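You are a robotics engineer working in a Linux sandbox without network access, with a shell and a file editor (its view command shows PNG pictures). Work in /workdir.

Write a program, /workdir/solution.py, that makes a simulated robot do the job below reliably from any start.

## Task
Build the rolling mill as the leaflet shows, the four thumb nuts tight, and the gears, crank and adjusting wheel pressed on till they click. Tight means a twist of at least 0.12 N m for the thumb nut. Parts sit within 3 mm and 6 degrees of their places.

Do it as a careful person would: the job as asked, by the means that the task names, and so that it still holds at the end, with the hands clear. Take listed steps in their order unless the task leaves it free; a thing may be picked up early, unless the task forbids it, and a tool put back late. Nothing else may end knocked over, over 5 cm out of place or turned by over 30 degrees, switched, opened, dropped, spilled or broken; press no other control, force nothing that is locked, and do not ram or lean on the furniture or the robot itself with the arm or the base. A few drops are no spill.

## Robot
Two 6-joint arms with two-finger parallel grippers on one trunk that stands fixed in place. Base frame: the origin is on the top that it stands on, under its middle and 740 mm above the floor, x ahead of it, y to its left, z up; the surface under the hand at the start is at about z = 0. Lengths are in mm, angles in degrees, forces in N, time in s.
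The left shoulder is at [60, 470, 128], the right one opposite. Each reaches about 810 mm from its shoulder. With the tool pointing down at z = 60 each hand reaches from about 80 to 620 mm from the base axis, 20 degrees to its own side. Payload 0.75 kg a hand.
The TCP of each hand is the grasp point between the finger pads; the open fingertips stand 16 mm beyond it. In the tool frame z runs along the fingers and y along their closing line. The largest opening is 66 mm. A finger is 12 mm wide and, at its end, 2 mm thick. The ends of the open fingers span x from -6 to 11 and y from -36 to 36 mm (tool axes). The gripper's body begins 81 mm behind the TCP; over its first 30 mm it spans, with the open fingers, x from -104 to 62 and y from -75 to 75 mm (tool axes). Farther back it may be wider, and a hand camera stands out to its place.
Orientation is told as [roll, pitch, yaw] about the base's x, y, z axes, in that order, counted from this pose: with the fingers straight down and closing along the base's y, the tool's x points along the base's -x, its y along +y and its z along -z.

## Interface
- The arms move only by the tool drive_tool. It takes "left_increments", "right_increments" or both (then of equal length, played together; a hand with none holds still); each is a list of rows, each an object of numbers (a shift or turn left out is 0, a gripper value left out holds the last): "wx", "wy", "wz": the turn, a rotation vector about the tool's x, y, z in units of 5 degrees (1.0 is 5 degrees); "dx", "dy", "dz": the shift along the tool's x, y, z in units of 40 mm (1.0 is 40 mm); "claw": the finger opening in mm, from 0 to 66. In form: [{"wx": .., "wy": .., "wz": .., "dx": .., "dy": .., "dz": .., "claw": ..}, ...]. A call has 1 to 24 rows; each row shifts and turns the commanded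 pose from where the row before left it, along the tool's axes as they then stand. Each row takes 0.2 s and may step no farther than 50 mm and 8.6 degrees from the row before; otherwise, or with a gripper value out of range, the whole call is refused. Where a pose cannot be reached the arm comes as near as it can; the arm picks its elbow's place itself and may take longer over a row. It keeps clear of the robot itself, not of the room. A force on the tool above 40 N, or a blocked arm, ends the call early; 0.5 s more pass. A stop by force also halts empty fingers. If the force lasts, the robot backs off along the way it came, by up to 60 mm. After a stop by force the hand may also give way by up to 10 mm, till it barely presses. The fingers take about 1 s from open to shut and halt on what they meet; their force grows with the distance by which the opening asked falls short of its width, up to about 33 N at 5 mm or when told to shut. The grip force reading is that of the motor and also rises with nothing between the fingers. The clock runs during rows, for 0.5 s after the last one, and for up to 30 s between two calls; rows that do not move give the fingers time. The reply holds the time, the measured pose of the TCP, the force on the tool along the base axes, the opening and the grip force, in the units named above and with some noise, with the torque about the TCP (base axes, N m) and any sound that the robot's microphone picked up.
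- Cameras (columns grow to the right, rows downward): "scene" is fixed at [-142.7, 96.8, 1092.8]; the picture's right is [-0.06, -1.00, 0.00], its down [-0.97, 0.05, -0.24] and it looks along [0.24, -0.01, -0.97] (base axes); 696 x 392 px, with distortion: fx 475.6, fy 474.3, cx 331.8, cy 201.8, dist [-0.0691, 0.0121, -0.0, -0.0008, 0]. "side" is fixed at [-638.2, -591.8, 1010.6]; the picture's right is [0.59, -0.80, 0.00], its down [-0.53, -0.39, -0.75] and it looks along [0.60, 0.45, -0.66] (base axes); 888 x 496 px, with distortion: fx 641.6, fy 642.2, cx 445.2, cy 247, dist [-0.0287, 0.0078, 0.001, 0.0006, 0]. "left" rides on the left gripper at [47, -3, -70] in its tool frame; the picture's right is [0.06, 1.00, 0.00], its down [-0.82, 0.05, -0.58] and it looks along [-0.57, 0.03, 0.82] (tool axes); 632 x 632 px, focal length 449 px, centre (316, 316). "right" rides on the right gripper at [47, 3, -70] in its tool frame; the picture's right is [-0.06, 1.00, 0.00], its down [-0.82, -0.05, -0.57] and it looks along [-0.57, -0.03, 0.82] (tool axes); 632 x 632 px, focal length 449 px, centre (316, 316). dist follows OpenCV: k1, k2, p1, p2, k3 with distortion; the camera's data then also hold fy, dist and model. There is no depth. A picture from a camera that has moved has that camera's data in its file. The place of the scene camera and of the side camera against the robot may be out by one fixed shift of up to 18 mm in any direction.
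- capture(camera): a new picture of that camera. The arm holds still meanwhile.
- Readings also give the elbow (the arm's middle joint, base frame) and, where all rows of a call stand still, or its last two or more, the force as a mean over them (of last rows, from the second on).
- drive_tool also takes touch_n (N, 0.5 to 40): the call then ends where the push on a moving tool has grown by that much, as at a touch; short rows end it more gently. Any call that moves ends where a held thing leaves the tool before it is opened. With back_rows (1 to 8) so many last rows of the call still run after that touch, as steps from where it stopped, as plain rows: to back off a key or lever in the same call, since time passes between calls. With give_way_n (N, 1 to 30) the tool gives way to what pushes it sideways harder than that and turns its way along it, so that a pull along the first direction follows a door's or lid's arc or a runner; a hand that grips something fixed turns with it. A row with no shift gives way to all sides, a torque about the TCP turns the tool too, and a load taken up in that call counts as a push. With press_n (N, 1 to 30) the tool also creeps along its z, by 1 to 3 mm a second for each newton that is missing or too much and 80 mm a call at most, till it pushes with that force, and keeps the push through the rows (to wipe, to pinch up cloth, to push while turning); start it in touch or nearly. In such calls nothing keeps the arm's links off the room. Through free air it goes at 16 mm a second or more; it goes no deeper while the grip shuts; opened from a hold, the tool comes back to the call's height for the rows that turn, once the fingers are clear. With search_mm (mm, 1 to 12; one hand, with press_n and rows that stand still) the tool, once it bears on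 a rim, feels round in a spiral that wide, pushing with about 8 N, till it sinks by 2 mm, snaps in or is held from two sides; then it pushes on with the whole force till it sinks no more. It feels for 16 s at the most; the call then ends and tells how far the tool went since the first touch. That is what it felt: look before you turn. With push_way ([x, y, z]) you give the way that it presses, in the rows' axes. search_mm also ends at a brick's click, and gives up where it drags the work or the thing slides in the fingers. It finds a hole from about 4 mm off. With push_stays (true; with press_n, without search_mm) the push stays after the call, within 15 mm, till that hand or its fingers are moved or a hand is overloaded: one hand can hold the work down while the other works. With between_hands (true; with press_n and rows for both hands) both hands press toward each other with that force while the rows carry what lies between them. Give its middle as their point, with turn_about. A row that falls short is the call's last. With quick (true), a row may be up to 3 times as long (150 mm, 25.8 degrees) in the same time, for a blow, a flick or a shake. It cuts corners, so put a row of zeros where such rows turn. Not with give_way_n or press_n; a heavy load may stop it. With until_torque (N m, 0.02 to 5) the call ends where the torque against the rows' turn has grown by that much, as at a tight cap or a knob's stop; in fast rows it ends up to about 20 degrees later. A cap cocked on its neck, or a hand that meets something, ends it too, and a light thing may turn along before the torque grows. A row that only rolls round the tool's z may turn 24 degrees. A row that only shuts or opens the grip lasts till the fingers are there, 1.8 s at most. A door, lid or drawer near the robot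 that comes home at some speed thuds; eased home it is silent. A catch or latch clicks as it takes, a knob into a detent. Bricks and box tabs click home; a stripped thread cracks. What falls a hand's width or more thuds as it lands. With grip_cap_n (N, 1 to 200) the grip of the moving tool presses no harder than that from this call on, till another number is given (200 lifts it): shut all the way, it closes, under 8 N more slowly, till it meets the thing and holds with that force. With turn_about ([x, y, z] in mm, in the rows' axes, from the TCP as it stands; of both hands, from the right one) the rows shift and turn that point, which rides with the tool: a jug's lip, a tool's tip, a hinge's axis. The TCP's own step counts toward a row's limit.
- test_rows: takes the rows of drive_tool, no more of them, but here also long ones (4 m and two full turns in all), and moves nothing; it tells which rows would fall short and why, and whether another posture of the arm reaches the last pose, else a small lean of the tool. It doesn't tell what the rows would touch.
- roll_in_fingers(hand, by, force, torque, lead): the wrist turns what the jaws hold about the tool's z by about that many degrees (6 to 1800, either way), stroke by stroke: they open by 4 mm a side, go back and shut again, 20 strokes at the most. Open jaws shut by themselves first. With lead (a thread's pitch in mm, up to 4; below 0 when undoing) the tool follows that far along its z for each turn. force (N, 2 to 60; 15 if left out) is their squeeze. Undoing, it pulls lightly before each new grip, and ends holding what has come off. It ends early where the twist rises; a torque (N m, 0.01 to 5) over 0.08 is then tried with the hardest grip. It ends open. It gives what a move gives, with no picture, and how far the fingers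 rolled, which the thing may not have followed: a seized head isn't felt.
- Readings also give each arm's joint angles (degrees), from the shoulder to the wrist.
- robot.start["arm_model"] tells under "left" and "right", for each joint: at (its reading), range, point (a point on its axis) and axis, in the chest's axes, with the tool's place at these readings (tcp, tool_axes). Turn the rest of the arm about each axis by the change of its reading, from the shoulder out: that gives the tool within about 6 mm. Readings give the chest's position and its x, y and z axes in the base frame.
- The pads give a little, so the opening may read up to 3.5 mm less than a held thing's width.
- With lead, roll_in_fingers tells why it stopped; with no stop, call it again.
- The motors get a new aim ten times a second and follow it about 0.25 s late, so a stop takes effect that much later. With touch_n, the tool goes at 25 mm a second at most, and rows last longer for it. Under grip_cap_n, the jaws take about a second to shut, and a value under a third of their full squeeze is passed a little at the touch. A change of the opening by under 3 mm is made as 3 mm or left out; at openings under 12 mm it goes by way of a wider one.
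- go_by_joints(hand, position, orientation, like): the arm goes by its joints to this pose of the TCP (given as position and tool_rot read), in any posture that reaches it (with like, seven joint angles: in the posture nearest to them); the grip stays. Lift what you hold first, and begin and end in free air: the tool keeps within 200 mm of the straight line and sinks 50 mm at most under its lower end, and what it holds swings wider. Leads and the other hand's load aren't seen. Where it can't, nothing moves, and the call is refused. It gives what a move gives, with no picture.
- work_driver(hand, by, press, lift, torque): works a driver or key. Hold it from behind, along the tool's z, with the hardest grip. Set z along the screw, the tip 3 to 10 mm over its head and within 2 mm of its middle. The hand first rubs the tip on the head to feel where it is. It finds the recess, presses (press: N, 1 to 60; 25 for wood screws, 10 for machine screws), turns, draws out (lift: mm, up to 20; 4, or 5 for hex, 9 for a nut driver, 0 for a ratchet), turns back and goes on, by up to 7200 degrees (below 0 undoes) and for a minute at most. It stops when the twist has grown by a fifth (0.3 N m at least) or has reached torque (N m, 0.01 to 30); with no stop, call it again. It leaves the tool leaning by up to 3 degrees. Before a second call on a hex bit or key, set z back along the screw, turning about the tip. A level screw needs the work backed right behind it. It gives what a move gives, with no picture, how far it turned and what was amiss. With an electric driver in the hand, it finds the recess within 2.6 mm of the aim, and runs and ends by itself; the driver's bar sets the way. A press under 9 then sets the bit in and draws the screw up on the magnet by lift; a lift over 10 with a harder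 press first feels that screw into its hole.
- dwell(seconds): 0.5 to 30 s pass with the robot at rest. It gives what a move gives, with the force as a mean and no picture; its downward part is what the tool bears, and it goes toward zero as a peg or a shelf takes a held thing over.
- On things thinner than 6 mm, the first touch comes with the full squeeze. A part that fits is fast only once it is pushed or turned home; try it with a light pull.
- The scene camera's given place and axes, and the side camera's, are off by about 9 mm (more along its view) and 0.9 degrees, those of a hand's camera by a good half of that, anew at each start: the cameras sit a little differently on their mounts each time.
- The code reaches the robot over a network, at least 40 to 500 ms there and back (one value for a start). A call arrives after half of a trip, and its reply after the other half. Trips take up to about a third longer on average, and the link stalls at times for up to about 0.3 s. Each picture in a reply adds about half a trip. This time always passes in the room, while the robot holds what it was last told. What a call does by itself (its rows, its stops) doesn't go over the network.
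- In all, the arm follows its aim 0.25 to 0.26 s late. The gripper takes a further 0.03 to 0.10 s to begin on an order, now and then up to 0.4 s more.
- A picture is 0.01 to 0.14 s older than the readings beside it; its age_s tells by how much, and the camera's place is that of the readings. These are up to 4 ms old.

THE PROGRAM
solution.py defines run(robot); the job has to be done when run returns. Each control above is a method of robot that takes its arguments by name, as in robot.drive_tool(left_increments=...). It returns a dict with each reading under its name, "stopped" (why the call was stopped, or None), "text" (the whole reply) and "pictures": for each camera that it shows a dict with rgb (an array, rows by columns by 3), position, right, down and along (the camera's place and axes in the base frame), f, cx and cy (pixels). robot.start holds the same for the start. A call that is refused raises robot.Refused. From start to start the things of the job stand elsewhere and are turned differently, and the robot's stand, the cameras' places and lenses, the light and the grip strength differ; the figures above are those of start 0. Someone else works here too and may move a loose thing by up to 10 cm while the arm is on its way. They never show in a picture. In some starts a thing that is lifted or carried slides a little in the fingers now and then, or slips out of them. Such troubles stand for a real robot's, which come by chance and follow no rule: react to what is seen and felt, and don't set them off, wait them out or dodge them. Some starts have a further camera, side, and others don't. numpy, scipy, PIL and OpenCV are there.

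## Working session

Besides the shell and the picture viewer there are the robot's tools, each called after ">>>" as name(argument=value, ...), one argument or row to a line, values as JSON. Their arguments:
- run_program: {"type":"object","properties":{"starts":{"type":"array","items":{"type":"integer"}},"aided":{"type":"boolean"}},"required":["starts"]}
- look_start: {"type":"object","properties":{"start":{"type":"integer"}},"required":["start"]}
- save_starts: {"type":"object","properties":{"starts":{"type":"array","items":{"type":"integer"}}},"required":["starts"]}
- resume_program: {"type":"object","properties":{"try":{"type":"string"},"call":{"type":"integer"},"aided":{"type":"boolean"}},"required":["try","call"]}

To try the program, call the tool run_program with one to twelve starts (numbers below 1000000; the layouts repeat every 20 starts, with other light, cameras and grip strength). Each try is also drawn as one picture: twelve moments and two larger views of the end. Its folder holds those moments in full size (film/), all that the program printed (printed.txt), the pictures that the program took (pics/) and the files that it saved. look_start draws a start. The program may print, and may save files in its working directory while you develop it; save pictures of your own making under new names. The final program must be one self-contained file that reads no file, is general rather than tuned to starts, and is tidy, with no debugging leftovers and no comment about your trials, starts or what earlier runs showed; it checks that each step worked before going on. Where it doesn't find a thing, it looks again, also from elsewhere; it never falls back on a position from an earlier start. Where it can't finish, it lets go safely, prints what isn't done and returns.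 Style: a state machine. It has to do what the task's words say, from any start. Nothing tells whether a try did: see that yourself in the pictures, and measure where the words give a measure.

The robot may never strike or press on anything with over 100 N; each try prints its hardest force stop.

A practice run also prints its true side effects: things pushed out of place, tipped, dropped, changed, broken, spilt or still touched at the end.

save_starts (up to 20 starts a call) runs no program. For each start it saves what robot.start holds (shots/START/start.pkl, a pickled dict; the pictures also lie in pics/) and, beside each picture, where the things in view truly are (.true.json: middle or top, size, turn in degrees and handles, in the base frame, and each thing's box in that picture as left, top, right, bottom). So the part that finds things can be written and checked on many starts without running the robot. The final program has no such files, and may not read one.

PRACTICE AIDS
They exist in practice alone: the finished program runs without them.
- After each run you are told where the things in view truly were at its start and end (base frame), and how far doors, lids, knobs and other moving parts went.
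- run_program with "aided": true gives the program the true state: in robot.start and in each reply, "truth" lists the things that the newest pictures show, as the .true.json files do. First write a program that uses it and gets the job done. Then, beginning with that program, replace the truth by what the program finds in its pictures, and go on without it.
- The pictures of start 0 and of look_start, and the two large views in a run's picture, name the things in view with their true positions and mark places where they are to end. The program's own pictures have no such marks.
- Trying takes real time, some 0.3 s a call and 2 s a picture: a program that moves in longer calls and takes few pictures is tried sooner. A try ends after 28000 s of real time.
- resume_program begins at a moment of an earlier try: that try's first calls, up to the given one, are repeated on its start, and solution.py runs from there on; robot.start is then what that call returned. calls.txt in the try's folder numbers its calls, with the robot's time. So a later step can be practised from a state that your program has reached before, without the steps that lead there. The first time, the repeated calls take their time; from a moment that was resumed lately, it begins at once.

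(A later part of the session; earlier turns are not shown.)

```bash
cd /workdir; cat src/00_head* src/10_geometry* src/20_shape* src/30_parts*
```

```text
"""Builds the rolling mill of the leaflet with two soft-jointed arms.

Every thing is found by fitting its edges in the hand cameras' pictures.  One Kalman filter holds
the things' poses together with the errors of the arms and cameras, so each part is aimed at its
place as the hand that holds it sees both.  A state machine takes the leaflet's steps in order and
checks each before the next.  Lengths are in mm, angles in degrees, forces in N.
"""

import contextlib
import dataclasses
import functools
import itertools

import cv2
import numpy as np
from scipy.spatial.transform import Rotation


# ---------------------------------------------------------------- geometry

X, Y, Z = np.eye(3)


def dot(a, b):
    return np.einsum("...i,...i->...", a, b)


def cross(a, b):
    return a[..., [1, 2, 0]] * b[..., [2, 0, 1]] - a[..., [2, 0, 1]] * b[..., [1, 2, 0]]


def size(v):
    return np.sqrt(dot(v, v))


def unit(v):
    return v / np.maximum(size(v), 1e-9)[..., None]


def turn(axis, degrees):
    """A 4 x 4 turn about an axis through the origin."""
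    pose = np.eye(4)
    pose[:3, :3] = cv2.Rodrigues(np.asarray(axis, float) * np.radians(degrees))[0]
    return pose


def shift(x=0.0, y=0.0, z=0.0):
    pose = np.eye(4)
    pose[:3, 3] = x, y, z
    return pose


def inverse(pose):
    back = np.eye(4)
    back[:3, :3] = pose[:3, :3].T
    back[:3, 3] = -pose[:3, :3].T @ pose[:3, 3]
    return back


def apply(pose, points):
    return points @ pose[:3, :3].T + pose[:3, 3]


def from_twist(twist):
    """The pose for six numbers: a shift in mm and a rotation vector in degrees."""
    return shift(*twist[:3]) @ turn(twist[3:], 1.0)


def to_twist(pose):
    return np.r_[pose[:3, 3], Rotation.from_matrix(pose[:3, :3]).as_rotvec(degrees=True)]


def apart(a, b):
    """Distance and angle between two poses."""
    twist = to_twist(inverse(a) @ b)
    return np.linalg.norm(twist[:3]), np.linalg.norm(twist[3:])


def between(a, b, share):
    return a @ from_twist(share * to_twist(inverse(a) @ b))


def heading(pose):
    return np.degrees(np.arctan2(pose[1, 0], pose[0, 0]))


def tilt_of(pose):
    return np.degrees(np.arccos(np.clip(pose[2, 2], -1, 1)))


def wrapped(degrees, period=360.0):
    return (degrees + period / 2) % period - period / 2


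def spread(*sigmas):
    return np.diag(np.square(np.array(sigmas, float)))


def carried(pose):
    """Takes a small twist in the axes of `pose` to the same motion in its parent's axes."""
    rot = pose[:3, :3]
    return np.block([[rot, np.radians(cross(pose[:3, 3], rot.T).T)], [np.zeros((3, 3)), rot]])


def raised(pose, height):
    return shift(z=height) @ pose


# ---------------------------------------------------------------- shapes

class Shape:
    """A thing as the camera finds it: points along its edges, and solids that hide what lies behind."""

    def __init__(self, spacing=1.5):
        self.spacing = spacing
        self.runs = []
        self.boxes = []
        self.rods = []

    def count(self, length):
        return max(2, int(length / self.spacing))

    def add(self, points, along, outward=(0, 0, 0), radius=0.0, side=0, weight=1.0, bright=0):
        """`bright` is 1 where the edge's left, seen from outside, is the brighter side, and -1 for its right."""
        n = len(points)
        self.runs.append(np.column_stack([
            points, np.broadcast_to(along, (n, 3)), np.broadcast_to(outward, (n, 3)),
            np.tile([radius, side, weight, len(self.runs), bright], (n, 1))]))

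    def line(self, a, b, **kind):
        a, b = np.array(a, float), np.array(b, float)
        n = self.count(np.linalg.norm(b - a))
        self.add(a + np.outer((np.arange(n) + 0.5) / n, b - a), unit(b - a), **kind)

    def loop(self, corners, **kind):
        for a, b in zip(corners, corners[1:] + corners[:1]):
            self.line(a, b, **kind)

    def ring(self, axis, centre, radius, arc=(0, 360), **kind):
        u, v = np.eye(3)[(axis + 1) % 3], np.eye(3)[(axis + 2) % 3]
        pieces = max(1, round((arc[1] - arc[0]) / 90))
        ends = np.radians(np.linspace(*arc, pieces + 1))
        for first, last in zip(ends, ends[1:]):
            n = self.count(1.3 * radius * (last - first)) + 1
            angle = (first + (last - first) * (np.arange(n) + 0.5) / n)[:, None]
            self.add(centre + radius * (np.cos(angle) * u + np.sin(angle) * v),
                     np.cos(angle) * v - np.sin(angle) * u, **kind)

    def bore(self, centre, radius, face, weight):
        """The dark mouth of a hole along z, in the upper (1) or the lower (-1) face."""
        self.ring(2, centre, radius, outward=face * Z, bright=-face, weight=weight)

    def solid(self, low, high, inset=0.3):
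        self.boxes.append((np.array(low, float) + inset, np.array(high, float) - inset))

    def box(self, low, high, rounding=0.0, foot=0.5, weight=1.0):
        """A block with its twelve edges; `foot` weighs those that it stands on."""
        self.solid(low, high, 0.3 + 0.35 * rounding)
        core = np.array([np.add(low, rounding), np.subtract(high, rounding)])
        for axis, first, second in itertools.product(range(3), (0, 1), (0, 1)):
            ends, outward = core.copy(), np.zeros(3)
            for other, end in (((axis + 1) % 3, first), ((axis + 2) % 3, second)):
                ends[:, other] = core[end, other]
                outward[other] = 2 * end - 1
            share = foot if outward[2] < 0 else 1.0
            if share:
                self.line(*ends, outward=unit(outward), radius=rounding, weight=weight * share)

    def rod(self, axis, start, length, radius, rims=(1.0, 1.0), weight=1.0):
        """A cylinder with its two flanks and, as `rims` weighs them, its two rims."""
        start = np.array(start, float)
        end = start + length * np.eye(3)[axis]
        self.rods.append((axis, start, length, radius))
        for side in (-1, 1) if weight else ():
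            self.line(start, end, radius=radius, side=side, weight=weight)
        for centre, share in zip((start, end), rims):
            if share:
                self.ring(axis, centre, radius, weight=share)

    def table(self):
        return np.vstack(self.runs)

    def core(self):
        """A few points spread through the thing's body."""
        edges = self.table[::len(self.table) // 60, :3]
        points = np.vstack([edges.mean(axis=0) + share * (edges - edges.mean(axis=0)) for share in (0.8, 0.45)])
        points = points[self.distance(points) < 0]
        return points[::len(points) // 20]

    def mouths(self):
        """The way from each edge point of a hole out to the surface."""
        return np.abs(self.table[:, 13:14]) * self.table[:, 6:9]

    def middle(self):
        return self.table[:, :3].mean(axis=0)

    def radius(self):
        return np.max(size(self.table[:, :3] - self.middle) + self.table[:, 9]) + 2

    def lowest(self, pose):
        """The height of the thing's lowest point."""
        points, along, radius = self.table[:, 0:3], self.table[:, 3:6], self.table[:, 9]
        return np.min(apply(pose, points)[:, 2] - radius * size(cross(along, pose[2, :3])))

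    def grounded(self, pose):
        """A pose turned as this one, but with the thing lying on the origin."""
        return shift(*-apply(pose, self.middle)[:2], -self.lowest(pose)) @ pose

    def outline(self, eye):
        """The edge points that `eye` could see: points, directions, and their rows of the table."""
        points, along, outward = self.table[:, 0:3], self.table[:, 3:6], self.table[:, 6:9]
        radius, side = self.table[:, 9:10], self.table[:, 10:11]
        sight = eye - points
        sight -= along * dot(sight, along)[:, None]
        sine = np.minimum(radius / np.maximum(size(sight)[:, None], 1e-6), 1)
        sight = unit(sight)
        across = cross(along, sight)
        lean = dot(across, outward)[:, None]
        across = across * np.where(side, side, np.sign(lean)) * np.sqrt(1 - sine ** 2) + sight * sine
        grazed = (side != 0) | (np.abs(lean) > 0.707)
        points = points + radius * np.where(grazed, across, outward)
        rows = np.flatnonzero(grazed[:, 0] | (dot(sight, outward) >= 0))
        rows = rows[~self.hides(points[rows] + self.mouths[rows], eye)]
        return points[rows], along[rows], rows

    def hides(self, points, eye):
        """Which of the points this thing's solids keep from `eye`."""
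        first = 0.5 / size(eye - points)
        points, way = points.T.copy(), (eye - points + 1e-7).T.copy()
        hidden = np.zeros(len(first), bool)
        for low, high in self.boxes:
            a, b = (low[:, None] - points) / way, (high[:, None] - points) / way
            hidden |= np.maximum(np.minimum(a, b).max(0), first) < np.minimum(np.maximum(a, b).min(0), 1)
        for axis, start, length, radius in self.rods:
            u, v = (axis + 1) % 3, (axis + 2) % 3
            du, dv, square = points[u] - start[u], points[v] - start[v], way[u] ** 2 + way[v] ** 2
            middle = -(du * way[u] + dv * way[v]) / square
            half = np.sqrt(np.maximum(middle ** 2 - (du ** 2 + dv ** 2 - (radius - 0.25) ** 2) / square, 0))
            a = (start[axis] + 0.25 - points[axis]) / way[axis]
            b = a + (length - 0.5) / way[axis]
            hidden |= (np.maximum(np.maximum(middle - half, np.minimum(a, b)), first)
                       < np.minimum(np.minimum(middle + half, np.maximum(a, b)), 1))
        return hidden

    def distance(self, points):
        """How far the points lie from this thing's solids."""
        points = np.moveaxis(points, -1, 0).copy()
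        gaps = [[np.maximum(a - p, p - b) for p, a, b in zip(points, low, high)] for low, high in self.boxes]
        for axis, start, length, radius in self.rods:
            along, u, v = (points[(axis + k) % 3] - start[(axis + k) % 3] for k in range(3))
            gaps.append([np.abs(along - length / 2) - length / 2, np.sqrt(u * u + v * v) - radius])
        return np.min([np.sqrt(np.sum(np.maximum(gap, 0) ** 2, axis=0)) + np.minimum(np.max(gap, axis=0), 0) for gap in gaps], axis=0)
# ---------------------------------------------------------------- the mill's parts
# Upright parts have their origin under their middle, rollers in the middle of the barrel.
# The frame's x runs along the rollers to the drive side; its nameplate faces -y.

POSTS = list(itertools.product((-40, 40), (-22, 22)))
POST_TOP = 145.2
LOWER_AXIS, UPPER_AXIS = 69.5, 102.55
YOKE_TOP = 136.0
NUT_SEAT = 137.0
TRAY_FLOOR = 6.0
HUB_WIDTH, GEAR_FACE = 21.1, 8.0
NUT_OVER = shift(z=14) @ turn(Y, 180)


def frame_shape(posts):
    shape = Shape(2.0)
    shape.box((-61.8, -54.8, 0), (61.8, 54.8, 10), rounding=1.3)
    shape.box((-51.3, -33.1, 6), (51.3, 33.1, 50), rounding=3.4, foot=0)
    shape.loop([(x, -33.2, z) for x, z in ((-35.2, 17.8), (35.2, 17.8), (35.2, 43.3), (-35.2, 43.3))])
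    for x, y in itertools.product((-48, 48), (-44, 44)):
        shape.loop([(x + 6.26 * np.sin(a), y + 6.26 * np.cos(a), 17) for a in np.arange(6) * np.pi / 3])
        shape.rod(2, (x, y, 10), 7, 5.6, rims=(0, 0), weight=0)
    for x, y in posts:
        shape.rod(2, (x, y, 50), 82, 4, rims=(0, 0))
        shape.rod(2, (x, y, 132), POST_TOP - 132.7, 4, rims=(0, 0), weight=0.5)
        shape.ring(2, (x, y, POST_TOP), 3, weight=1.5)
    return shape


def block_shape(height, notch_below, notch_above):
    shape = Shape()
    half, end, notch = 8.9, 29.85, 7.4
    shape.solid((-9, -notch - 1, notch * notch_below), (9, notch + 1, height - notch * notch_above))
    for side in (-1, 1):
        shape.solid((-9, min(side * notch, side * 30), 0), (9, max(side * notch, side * 30), height))
        shape.bore((0, side * 22, height - 1), 4.4, 1, 1.5)
        shape.bore((0, side * 22, 1), 4.4, -1, 1.5)
        for y in (-end, end):
            shape.line((side * half, y, 0), (side * half, y, height))
    for z, notched, arc, weight in ((0, notch_below, (0, 180), 0.6), (height, notch_above, (180, 360), 1.0)):
        for first, last in ((-end, -notch), (notch, end)) if notched else ((-end, end),):
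            shape.loop([(-half, first, z), (half, first, z), (half, last, z), (-half, last, z)], weight=weight)
        for x in (-half, half) if notched else ():
            shape.ring(0, (x, 0, z), notch, arc)
    return shape


def roller_shape(tip):
    shape = Shape()
    shape.rod(0, (-29.5, 0, 0), 59, 15.9)
    shape.rod(0, (-52, 0, 0), 22.5, 7, rims=(1, 0))
    shape.rod(0, (29.5, 0, 0), 21.5, 7, rims=(0, 1))
    shape.rod(0, (51, 0, 0), tip - 51, 5, rims=(0, 1))
    return shape


def groove_shape():
    shape = Shape()
    for x in (1.1, 7.1, 13.5, 16, 21.2, 24.5):
        shape.ring(0, (x, 0, 0), 15.9, (15, 165))
    return shape


def stub_shape():
    shape = Shape()
    shape.rod(0, (67, 0, 0), 14.5, 5, rims=(0, 1))
    return shape


def yoke_shape():
    shape = Shape()
    quarter = [(48.9, 29.9), (31.1, 29.9), (31.1, 14.9)]
    half = quarter + [(-x, y) for x, y in reversed(quarter)]
    corners = half + [(-x, -y) for x, y in half]
    shape.loop([(x, y, 0) for x, y in corners], weight=0.6)
    shape.loop([(x, y, 11.7) for x, y in corners])
    for x, y in corners:
        shape.line((x, y, 0), (x, y, 11.7))
    for x, y in POSTS:
        shape.bore((x, y, 10.8), 4.4, 1, 1.5)
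        shape.bore((x, y, 1), 4.4, -1, 1.5)
    shape.solid((-32, -15, 0), (32, 15, 11.7))
    shape.solid((-49, -30, 0), (-31, 30, 11.7))
    shape.solid((31, -30, 0), (49, 30, 11.7))
    shape.rod(2, (0, 0, 11.7), 8.3, 10.3, rims=(0.5, 1))
    shape.rod(2, (0, 0, 20), 11.3, 4, rims=(0, 0))
    shape.ring(2, (0, 0, 32), 3.3)
    return shape


def nut_shape():
    shape = Shape(1.0)
    shape.rod(2, (0, 0, 0), 12.8, 10.45, rims=(0.5, 0))
    shape.ring(2, (0, 0, 14), 9.45)
    shape.bore((0, 0, 12.7), 4.3, 1, 2)
    shape.ring(2, (0, 0, 0), 9.45, outward=-Z)
    shape.bore((0, 0, 1.3), 4.3, -1, 2)
    return shape


def add_hub(shape, foot, chamfer, bright):
    shape.rod(2, (0, 0, foot), 13.5 - foot, HUB_WIDTH / 2, rims=(0.5, 0.7))
    shape.ring(2, (0, 0, 14), 10, weight=0.7)
    shape.ring(2, (0, 0, 14), 5.2 + chamfer, weight=0.7)
    shape.ring(2, (0, 0, 14 - chamfer), 5.2, outward=Z, bright=bright, weight=1.2)
    shape.ring(2, (0, 0, 0.2), 5.5, outward=-Z, bright=-bright, weight=1.2)


def gear_shape():
    shape = Shape(1.0)
    shape.rod(2, (0, 0, 0), GEAR_FACE, 16.6, rims=(0, 0), weight=0)
    shape.ring(2, (0, 0, GEAR_FACE), 15.6, weight=0.6)
    shape.ring(2, (0, 0, 0), 15.6, outward=-Z, weight=0.8)
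    add_hub(shape, GEAR_FACE, 0.5, -1)
    return shape


def crank_shape():
    shape = Shape(1.2)
    add_hub(shape, 0, 1.2, 0)
    shape.box((7, -6.9, 0), (54.7, 6.9, 6.6), rounding=1.0)
    shape.rod(2, (46.8, 0, 9), 40, 7.8, rims=(0, 0))
    shape.ring(2, (46.8, 0, 53.7), 5.5, weight=0.5)
    return shape


def wheel_shape():
    shape = Shape(1.2)
    shape.rod(2, (0, 0, 0), 13, 10, rims=(0, 0), weight=0)
    shape.rod(2, (0, 0, 13), 10, 21.85, rims=(0.7, 1))
    shape.ring(2, (0, 0, 25.3), 20, weight=0.4)
    shape.ring(2, (0, 0, 0), 10, outward=-Z)
    shape.bore((0, 0, 0.3), 4.7, -1, 1.2)
    for angle in range(0, 360, 18):
        tick = apply(turn(Z, angle), np.array([(14, -0.45, 25.5), (18.3, -0.45, 25.5), (18.3, 0.45, 25.5), (14, 0.45, 25.5)]))
        shape.line(*tick[:2], outward=Z, bright=1)
        shape.line(*tick[2:], outward=Z, bright=1)
    return shape


def tray_shape(left, right, near, far):
    shape, rim = Shape(3.0), 6
    for x in (left, right - rim):
        shape.box((x, near, 0), (x + rim, far, 13), foot=0.3)
    for y in (near, far - rim):
        shape.box((left, y, 0), (right, y + rim, 13), foot=0.3)
    return shape


@dataclasses.dataclass(eq=False)
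class Kind:
    """A sort of part: its looks, the turn after which they repeat, its weight, how high its origin rests, the
    score that a fit of it needs, and the tilt beyond which it is the same as at a smaller one."""
    name: str
    shape: Shape
    colour: str
    period: float
    weight: float = 0.0
    rest: float = 0.0
    least: float = 0.55
    steepest: float = 181


PLINTH = Kind("frame", frame_shape([]), "green", 360)
FRAME = Kind("frame", frame_shape(POSTS), "green", 360)
BEARING = Kind("bottom bearing", block_shape(20, False, True), "copper", 180, 1.4)
SPACER = Kind("spacer bearing", block_shape(33, True, True), "brass", 180, 2.2, steepest=110)
PRESSURE = Kind("pressure block", block_shape(21, True, False), "grey", 180, 1.4)
PLAIN = Kind("plain roller", roller_shape(81.5), "grey", 360, 4.2, rest=16, least=0.45, steepest=35)
GROOVED = Kind("grooved roller", roller_shape(64.7), "grey", 360, 4.0, rest=16, least=0.45, steepest=35)
YOKE = Kind("yoke", yoke_shape(), "green", 180, 3.0)
NUT = Kind("thumb nut", nut_shape(), "brass", 0, 0.3, steepest=110)
GEAR = Kind("gear", gear_shape(), "grey", 0, 0.5, least=0.5)
CRANK = Kind("crank", crank_shape(), "red", 360, 0.6)
WHEEL = Kind("adjusting wheel", wheel_shape(), "black", 18, 0.4, least=0.47)
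TOKENS = {GROOVED: (groove_shape(), 0.07), PLAIN: (stub_shape(), 0.3)}  # what tells the rollers apart, and the score it needs

COLOURS = {
    # bounds on the hue, the saturation, and the brightness against the picture's median
    "green": ((95, 180), (0.09, 9), (0, 9)),
    "red": ((-35, 35), (0.12, 9), (0, 9)),
    "copper": ((20, 62), (0.12, 9), (0, 9)),
    "brass": ((54, 100), (0.15, 9), (0, 9)),
    "grey": ((-181, 181), (0, 0.2), (0.3, 9)),
    "black": ((-181, 181), (0, 0.3), (0, 1.2)),
}
```

```bash
cd /workdir; cat src/40_view* src/45_fallen* src/50_belief*
```

```text
# ---------------------------------------------------------------- fitting shapes to pictures

DRAWS = 1.3 * np.random.default_rng(0).standard_normal((1500, 6))
CHANCE = 0.42


@dataclasses.dataclass
class Fit:
    """A shape's pose in one picture, and what its edges tell about it.

    `score` is the share of the length `seen` that was met, `merit` the length met beyond chance.
    """
    pose: np.ndarray
    score: float = 0.0
    seen: float = 0.0
    merit: float = 0.0
    information: np.ndarray = None
    pull: np.ndarray = None


class View:
    """One picture, the camera's pose, and the things known to stand in it."""

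    def __init__(self, picture, pose):
        self.rgb = picture["rgb"]
        self.pose = pose
        self.focal = picture["f"]
        self.centre = np.array([picture["cx"], picture["cy"]]) - 0.5
        self.blind = np.zeros(self.rgb.shape[:2], np.uint8)
        self.standing = []
        image = cv2.GaussianBlur(np.sqrt(self.rgb.astype(np.float32) + 10), (0, 0), 0.7)
        self.slope = [cv2.Scharr(image, cv2.CV_32F, *way) for way in ((1, 0), (0, 1))]
        grain = np.percentile(np.sum(self.slope[0][::3, ::3] ** 2 + self.slope[1][::3, ::3] ** 2, axis=2), 40)
        self.slope = [s / (np.sqrt(grain) + 0.7) for s in self.slope]

    def pixels(self, points):
        """Pixels of points given in the camera's axes."""
        return points[..., :2] / np.maximum(points[..., 2:], 5.0) * self.focal + self.centre

    def project(self, points):
        return self.pixels(apply(inverse(self.pose), points))

    def shows(self, pixels, border=3):
        (height, width), x, y = self.blind.shape, pixels[..., 0], pixels[..., 1]
        inside = (x > border) & (x < width - 1 - border) & (y > border) & (y < height - 1 - border)
        return inside & (self.blind[(inside * (y + 0.5)).astype(int), (inside * (x + 0.5)).astype(int)] == 0)

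    def eye(self, pose):
        return apply(inverse(pose), self.pose[:3, 3])

    def hidden(self, points):
        """Which of the points lie in or behind the things that stand in the view."""
        hidden = np.zeros(len(points), bool)
        rays = unit(points - self.pose[:3, 3])
        for shape, pose in self.standing:
            middle = apply(pose, shape.middle) - self.pose[:3, 3]
            near = (rays @ middle) ** 2 > middle @ middle - shape.radius ** 2
            if near.any():
                hidden[near] |= shape.hides(apply(inverse(pose), points[near]), self.eye(pose))
        return hidden

    def visible(self, shape, pose):
        """The edge points of a shape that this picture shows: points, directions, rows of its table."""
        points, along, rows = shape.outline(self.eye(pose))
        free = self.shows(self.project(apply(pose, points))) & ~self.hidden(apply(pose, points + shape.mouths[rows]))
        return points[free], along[free], rows[free]

    def linearise(self, pose, points, along):
        """Pixels of edge points, the edges' normals there, and how a twist of the pose moves them."""
        local = inverse(self.pose) @ pose
        placed = apply(local, points)
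        pixels = self.pixels(placed)
        run = self.pixels(placed + 0.1 * along @ local[:3, :3].T) - pixels
        normals = unit(run[:, ::-1] * [1, -1])
        depth = np.maximum(placed[:, 2:], 5.0)
        outward = -dot(normals, pixels - self.centre)[:, None]
        rate = np.hstack([normals * self.focal, outward]) / depth @ local[:3, :3]
        return pixels, normals, np.hstack([rate, np.radians(cross(points, rate))]), size(run) * 10

    def edges(self, pixels, normals, bright, reach):
        """Along each normal: the offsets at which the picture has an edge of that direction, and its clarity."""
        offsets = np.arange(-np.ceil(reach) - 1, np.ceil(reach) + 1.5, 0.5, dtype=np.float32)
        px, py, nx, ny = np.hstack([pixels, normals]).T.astype(np.float32)[..., None]
        x, y = px + offsets * nx, py + offsets * ny
        gx, gy = (sum(cv2.remap(s, x + k * ny, y - k * nx, cv2.INTER_LINEAR, borderMode=cv2.BORDER_REPLICATE)
                      for k in (-1.2, 0, 1.2)).transpose(2, 0, 1).copy() / 3 for s in self.slope)
        rise = gx * nx + gy * ny
        height = np.sqrt(np.sum(rise ** 2, axis=0)) * (rise.sum(axis=0) * bright[:, None] >= 0)
        skew = np.sqrt(np.sum((gx * ny - gy * nx) ** 2, axis=0))[:, 1:-1]
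        before, here, after = height[:, :-2], height[:, 1:-1], height[:, 2:]
        peak = (here >= before) & (here > after) & self.shows(np.dstack([x, y])[:, 1:-1], 1)
        fine = 0.25 * (before - after) / np.minimum(before - 2 * here + after, -1e-6)
        clarity = np.maximum(here - 1.5 * skew, 0) ** 2
        return offsets[1:-1] + np.clip(fine, -0.5, 0.5), np.where(peak, clarity / (clarity + 4.0), 0)

    def match(self, pixels, normals, bright, blur):
        """The likeliest edge near each point: its offset, and the trust that it earns."""
        offsets, clarity = self.edges(pixels, normals, bright, 2.5 * blur)
        likely = clarity ** 2 * np.exp(-0.5 * (offsets / blur) ** 2)
        total = likely.sum(axis=1)
        return np.sum(likely * offsets, axis=1) / (total + 1e-9), total / (total + 0.15)

    def fit(self, shape, prior, doubt, start=None, blurs=(4, 3, 2, 1.5, 1, 1, 0.8)):
        """Draws a shape onto the picture's edges, held to `prior` with the covariance `doubt`."""
        pose = prior if start is None else start
        stiffness = np.linalg.inv(doubt)
        for step, blur in enumerate(blurs):
            if step % 2 == 0:
                points, along, rows = self.visible(shape, pose)
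                if len(rows) < 8:
                    return Fit(pose)
            pixels, normals, rates, stretch = self.linearise(pose, points, along)
            offsets, trust = self.match(pixels, normals, shape.table[rows, 13], blur)
            length = shape.table[rows, 11] * np.minimum(stretch * shape.spacing, 5.0)
            runs = shape.table[rows, 12].astype(int)
            weights = length * trust
            weights = weights / (15.0 + np.bincount(runs, weights)[runs]) / (0.4 * blur) ** 2
            information = rates.T @ (rates * weights[:, None])
            pull = rates.T @ (weights * offsets)
            twist = np.linalg.solve(information + stiffness, pull - stiffness @ to_twist(inverse(prior) @ pose))
            pose = pose @ from_twist(twist)
        merit = length / np.maximum(shape.table[rows, 11], 0.6) @ (trust - CHANCE)
        return Fit(pose, length @ trust / length.sum(), length.sum(), merit, information, pull - information @ twist)

    def field(self):
        """The crisp edges' directions as doubled angles, blurred so that a rough pose already meets them."""
        gx, gy = self.slope
        xx, yy, xy = np.sum(gx * gx, axis=2), np.sum(gy * gy, axis=2), np.sum(gx * gy, axis=2)
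        height = np.sqrt(xx + yy)
        crisp = np.maximum(height - 0.8 * cv2.GaussianBlur(height, (0, 0), 2.5), 0) ** 2 * (self.blind == 0)
        field = np.dstack([xx - yy, 2 * xy]) * (crisp / (crisp + 2) / (xx + yy + 1))[..., None]
        return cv2.GaussianBlur(field.astype(np.float32), (0, 0), 1.6)

    def mute(self):
        """Takes the edges of the things that are known out of the rough scores."""
        for shape, pose in self.standing:
            for pixel in self.project(apply(pose, self.visible(shape, pose)[0])):
                cv2.circle(self.field, tuple(map(int, pixel + 0.5)), 4, (0, 0), -1)

    def scan(self, shape, pose, edges, twists, most=120):
        """Rough scores of a shape's edges at many small twists off a pose."""
        if len(edges[0]) < 20:
            return np.zeros(len(twists))
        points, along, rows = (values[::len(values) // most + 1] for values in edges)
        _, normals, _, stretch = self.linearise(pose, points, along)
        local = inverse(self.pose) @ pose
        moves = [0 * points + axis for axis in (X, Y, Z)] + [np.radians(cross(axis, points)) for axis in (X, Y, Z)]
        terms = np.array([apply(local, points)] + [move @ local[:3, :3].T for move in moves], np.float32)
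        x, y, z = np.column_stack([np.ones(len(twists)), twists]).astype(np.float32) @ terms.transpose(2, 0, 1).copy()
        scale, (cx, cy) = np.float32(self.focal) / np.maximum(z, 5), self.centre.astype(np.float32)
        field = cv2.remap(self.field, x * scale + cx, y * scale + cy, cv2.INTER_LINEAR)
        nx, ny = normals.T
        weights = shape.table[rows, 11] * np.minimum(stretch * shape.spacing, 5.0)
        wanted = np.column_stack([nx * nx - ny * ny, 2 * nx * ny]) * (weights / weights.sum())[:, None]
        return field.reshape(len(twists), -1) @ wanted.ravel().astype(np.float32)

    def locate(self, shape, prior, doubt):
        """The best fit of a shape that is expected at `prior`, begun from several likely poses."""
        points, along, rows = self.visible(shape, prior)
        if len(rows) < 20:
            return Fit(prior)
        rates = self.linearise(prior, points, along)[2]
        root = np.linalg.cholesky(doubt)
        twists, starts = DRAWS @ root.T, []
        scores = self.scan(shape, prior, (points, along, rows), twists) - 0.001 * np.sum(DRAWS ** 2, axis=1)
        for twist in twists[np.argsort(-scores)[:40]]:
            if len(starts) < 8 and all(np.std(rates @ (twist - other)) > 1.8 for other in starts):
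                starts.append(twist)
        fits = [self.fit(shape, prior, doubt)]
        fits += [self.fit(shape, prior, doubt, prior @ from_twist(twist), (2.5, 2, 1.5, 1, 1, 0.8)) for twist in starts]
        strain = [np.sum(np.linalg.solve(root, to_twist(inverse(prior) @ fit.pose)) ** 2) for fit in fits]
        return fits[np.argmax([fit.score - 0.002 * cost for fit, cost in zip(fits, strain)])]

    def marked(self, shape, pose, least=0.2):
        """Whether the picture has a shape's holes and ticks, or its edges if it has none of those."""
        points, along, rows = self.visible(shape, pose)
        bright = shape.table[rows, 13]
        telling = (bright != 0) | ~shape.table[:, 13].any()
        if telling.sum() < 10:
            return False
        pixels, normals, _, _ = self.linearise(pose, points[telling], along[telling])
        return self.match(pixels, normals, bright[telling], 1.5)[1].mean() > least

    def tells(self, kind, pose):
        """Whether a roller shows its own features and not the other one's; any other part passes."""
        return kind not in TOKENS or all(self.marked(shape, pose, least) == (other is kind)
                                         for other, (shape, least) in TOKENS.items())

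    def bears_out(self, kind, fit):
        """Whether a fit is good enough, and of the right colour and markings, to be a part of this kind."""
        return (fit.score > kind.least and self.marked(kind.shape, fit.pose) and self.tells(kind, fit.pose)
                and self.coloured(kind.colour, apply(fit.pose, kind.shape.core)))

    def tones(self):
        red, green, blue = np.moveaxis(cv2.blur(self.rgb.astype(np.float32), (3, 3)) + 2, 2, 0)
        brightness = np.maximum(red, green)
        return np.dstack([np.log(red / green), np.log(green / blue), brightness / np.median(brightness[self.blind == 0])])

    def coloured(self, colour, points):
        """Whether a set of points, or each of several sets, shows a colour on average."""
        pixels = self.project(points)
        shown = self.shows(pixels)[..., None]
        at = np.where(shown, pixels + 0.5, 0).astype(int)
        tone = np.sum(self.tones[at[..., 1], at[..., 0]] * shown, axis=-2) / (shown.sum(axis=-2) + 1e-9)
        red, yellow, brightness = np.moveaxis(tone, -1, 0)
        values = np.stack([np.degrees(np.arctan2(yellow, red)), np.hypot(red, yellow), brightness], axis=-1)
        low, high = np.transpose(COLOURS[colour])
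        return (shown.mean(axis=(-2, -1)) > 0.6) & np.all((values >= low) & (values < high), axis=-1)

    def search(self, kind, low, high, level, headings, most):
        """The likeliest poses of a kind of part that rests at `level` between the corners `low` and `high`."""
        side = 44
        grid = np.array([(x, y, 0) for x in range(1 - side // 2, side // 2, 2) for y in range(1 - side // 2, side // 2, 2)])
        found = []
        for x, y in itertools.product(*(np.arange(a + side / 2, b + side / 2, side) for a, b in zip(low, high))):
            if not self.shows(self.project(grid + [x, y, level])).any():
                continue
            for angle in headings:
                pose = shift(x, y, level + kind.rest) @ turn(Z, angle)
                steps = grid[self.coloured(kind.colour, grid[:, None] + apply(pose, kind.shape.core))]
                if len(steps):
                    twists = np.hstack([steps @ pose[:3, :3], 0 * steps])
                    scores = self.scan(kind.shape, pose, self.visible(kind.shape, pose), twists)
                    found.append((scores.max(), shift(*steps[scores.argmax()]) @ pose))
        poses = []
        for score, pose in sorted(found, key=lambda entry: -entry[0]):
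            if score > 0.05 and all(gap > 8 or angle > 20 for gap, angle in (apart(pose, other) for other in poses)):
                poses.append(pose)
                if len(poses) == most:
                    break
        return poses


# ---------------------------------------------------------------- finding a part that lies anyhow

LEANS = [turn(Y, angle) for angle in range(0, 181, 45)] + [turn(X, 90), turn(X, -90)]
ATTITUDES = [turn(Z, angle) @ lean for lean in LEANS for angle in range(0, 360, 10)]
FLIPS = [turn(Y, 90), turn(Y, 180), turn(Y, -90), turn(Z, 180)]
PATCH = np.array([(0, 0, 10)] + [(7 * np.cos(angle), 7 * np.sin(angle), 10) for angle in range(6)])
TUMBLED_DOUBT = spread(8, 8, 8, 15, 15, 15)
BETWEEN_VIEWS = spread(1.5, 1.5, 1.5, 1, 1, 1)


def distinct(kind, ranked, most, crowd):
    """The first few of some poses that differ from each other, and no more than `crowd` at one place."""
    poses, middles = [], np.zeros((0, 3))
    for pose in ranked:
        middle = apply(pose, kind.shape.middle)
        gaps = np.linalg.norm(middles - middle, axis=1)
        turns = (pose[:3, :3].T @ poses[index][:3, :3] for index in np.flatnonzero(gaps < 6))
        if np.sum(gaps < 15) < crowd and all(t[2, 2] < 0.94 or (kind.period >= 180 and abs(t[0, 0]) < 0.94) for t in turns):
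            poses, middles = poses + [pose], np.vstack([middles, middle])
            if len(poses) == most:
                break
    return poses


def ledges(view, spot, reach):
    """Points round a spot, on the bench and on top of things, where a part could have come to rest."""
    def grid(low, high, level):
        return np.array([(x, y, level) for x in np.arange(low[0], high[0], 3) for y in np.arange(low[1], high[1], 3)])

    points = [grid(spot - reach, spot + reach, TRAY_FLOOR)]
    for shape, pose in view.standing:
        points += [apply(pose, grid(low - 9, high + 9, high[2])) for low, high in shape.boxes]
    points = np.vstack(points)
    return points[np.linalg.norm((points - spot)[:, :2], axis=1) < reach]


def rummage(view, kind, spot, reach, most):
    """Rough poses of a part that may lie in any attitude near a spot."""
    shape, points = kind.shape, ledges(view, spot, reach)
    points = points[view.coloured(kind.colour, points[:, None] + PATCH)]
    points = points[~view.hidden(points + 10 * Z)]
    rests = [shape.grounded(attitude) for attitude in ATTITUDES if tilt_of(attitude) < kind.steepest]
    tiles, scores = np.round((points - spot)[:, :2] / 100), np.zeros((len(rests), len(points)))
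    for tile in np.unique(tiles, axis=0):
        here = np.all(tiles == tile, axis=1)
        middle = points[here].mean(axis=0)
        steps = points[here] - middle
        for row, rest in zip(scores, rests):
            pose = shift(*middle) @ rest
            edges = shape.outline(view.eye(pose))
            row[here] = view.scan(shape, pose, edges, np.hstack([steps @ pose[:3, :3], 0 * steps]), 70) * len(edges[2]) ** 0.3
    order = np.unravel_index(np.argsort(-scores, axis=None)[:6000], scores.shape)
    return distinct(kind, (shift(*points[column]) @ rests[row] for row, column in zip(*order)), most, 5)


def possible(view, kind, pose):
    """Whether a part could lie so: of its colour, not sunk into anything, and on the bench or on another thing."""
    def gap(points):
        return min(shape.distance(apply(inverse(other) @ pose, points)).min() for shape, other in view.standing)

    core, height = kind.shape.core, kind.shape.lowest(pose)
    return (tilt_of(pose) < kind.steepest and height > -7 and view.coloured(kind.colour, apply(pose, core))
            and gap(core) > -2 and (height < TRAY_FLOOR + 10 or gap(kind.shape.table[::4, :3]) < 6))


def flipped(kind, pose, twists=()):
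    """A pose's quarter and half turns about the part's middle, and small twists of it."""
    middle = shift(*kind.shape.middle)
    return [pose @ middle @ change @ inverse(middle) for change in FLIPS + [from_twist(twist) for twist in twists]]


def refine(view, kind, poses):
    """Fits begun from rough poses, and then again and again from turns of the best ones; the best first."""
    fits = []
    for twists in np.split(DRAWS[:32] * [1.5, 1.5, 1.5, 14, 14, 14], 4):
        tried = (view.fit(kind.shape, pose, TUMBLED_DOUBT, blurs=(4, 3, 2.5, 2, 1.5, 1, 1, 0.8)) for pose in poses)
        fits += [fit for fit in tried if fit.seen > 60 and possible(view, kind, fit.pose)]
        fits.sort(key=lambda fit: -fit.merit)
        poses = [other for pose in distinct(kind, [fit.pose for fit in fits], 5, 2) for other in flipped(kind, pose, twists)]
    return fits


def agree(views, kind, pose):
    """The fits that several views make of one pose, each held to what the others have told."""
    doubt, fits = 0.4 * TUMBLED_DOUBT, {}
    for view in views * 2:
        fit = view.locate(kind.shape, pose, doubt)
        if fit.seen > 60:
            fits[view], pose = fit, fit.pose
            doubt = np.linalg.inv(np.linalg.inv(doubt) + fit.information) + BETWEEN_VIEWS
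    sound = sum(possible(view, kind, fit.pose) for view, fit in fits.items()) > max(len(fits) / 2, 1)
    return list(fits.values()) if sound and any(view.tells(kind, fit.pose) for view, fit in fits.items()) else []


def tidied(kind, pose):
    """A fitted pose without a roller's meaningless roll, and without a tilt that is only the fit's error."""
    level = shift(*pose[:3, 3]) @ turn(Z, heading(pose))
    if kind in (PLAIN, GROOVED):
        return level @ turn(Y, -np.degrees(np.arcsin(pose[2, 0])))
    return level if tilt_of(pose) < 5 else pose
# ---------------------------------------------------------------- what is believed

PICTURE_DOUBT = spread(0.15, 0.15, 0.25, 0.05, 0.05, 0.05)


class Belief:
    """A Kalman filter over a tree of poses: joints, tools, cameras, the frame and its parts."""

    def __init__(self):
        self.nodes = []
        self.doubt = np.zeros((0, 0))

    def enlist(self, node):
        self.nodes.append(node)
        self.doubt = np.pad(self.doubt, (0, 6))
        return slice(len(self.doubt) - 6, len(self.doubt))

    def rates(self, node):
        """How the state's errors move a node, as a twist in the base frame."""
        rates = np.zeros((6, len(self.doubt)))
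        while node is not None:
            rates[:, node.slot] = node.own_rates()
            node = node.parent
        return rates

    def relation(self, camera, node):
        """The rates of a node's pose as a camera sees it, and the doubt of that pose and of a picture of it."""
        rates = carried(inverse(node.pose)) @ (self.rates(node) - self.rates(camera))
        lens = carried(inverse(node.pose) @ camera.pose)
        return rates, rates @ self.doubt @ rates.T, lens @ PICTURE_DOUBT @ lens.T

    def learn(self, camera, node, fit):
        """Takes in what a fit tells about a node and the camera that saw it."""
        rates, known, noise = self.relation(camera, node)
        surprise = fit.pull - fit.information @ to_twist(inverse(fit.pose) @ node.pose)
        gain = self.doubt @ rates.T @ np.linalg.inv(np.eye(6) + fit.information @ (known + noise))
        change = gain @ surprise
        self.doubt = self.doubt - gain @ fit.information @ rates @ self.doubt
        self.doubt = (self.doubt + self.doubt.T) / 2
        for each in self.nodes:
            each.nudge(change[each.slot])


class Node:
    """A pose that is known only roughly, relative to a parent (None for the base frame)."""

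    def __init__(self, belief, parent, local, doubt):
        self.belief = belief
        self.slot = belief.enlist(self)
        self.attach(parent, local, doubt)

    def attach(self, parent, local, doubt):
        self.parent, self.local = parent, local
        self.fade(0.0, doubt)

    def fade(self, kept, doubt):
        """Keeps only a share of what is known about this node, and adds a doubt."""
        self.belief.doubt[self.slot] *= kept
        self.belief.doubt[:, self.slot] *= kept
        self.belief.doubt[self.slot, self.slot] += doubt

    @property
    def pose(self):
        return self.local if self.parent is None else self.parent.pose @ self.local

    def own_rates(self):
        return carried(self.pose)

    def nudge(self, twist):
        self.local = self.local @ from_twist(twist)


class Thing(Node):
    """The frame or one of its parts."""

    def __init__(self, belief, kind):
        super().__init__(belief, None, np.eye(4), np.zeros((6, 6)))
        self.kind = kind
        self.built_in = self.fallen = False

    def lying(self, doubt):
        """A doubt in the base frame's axes, in the thing's own."""
        back = np.kron(np.eye(2), self.pose[:3, :3].T)
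        return back @ doubt @ back.T
```

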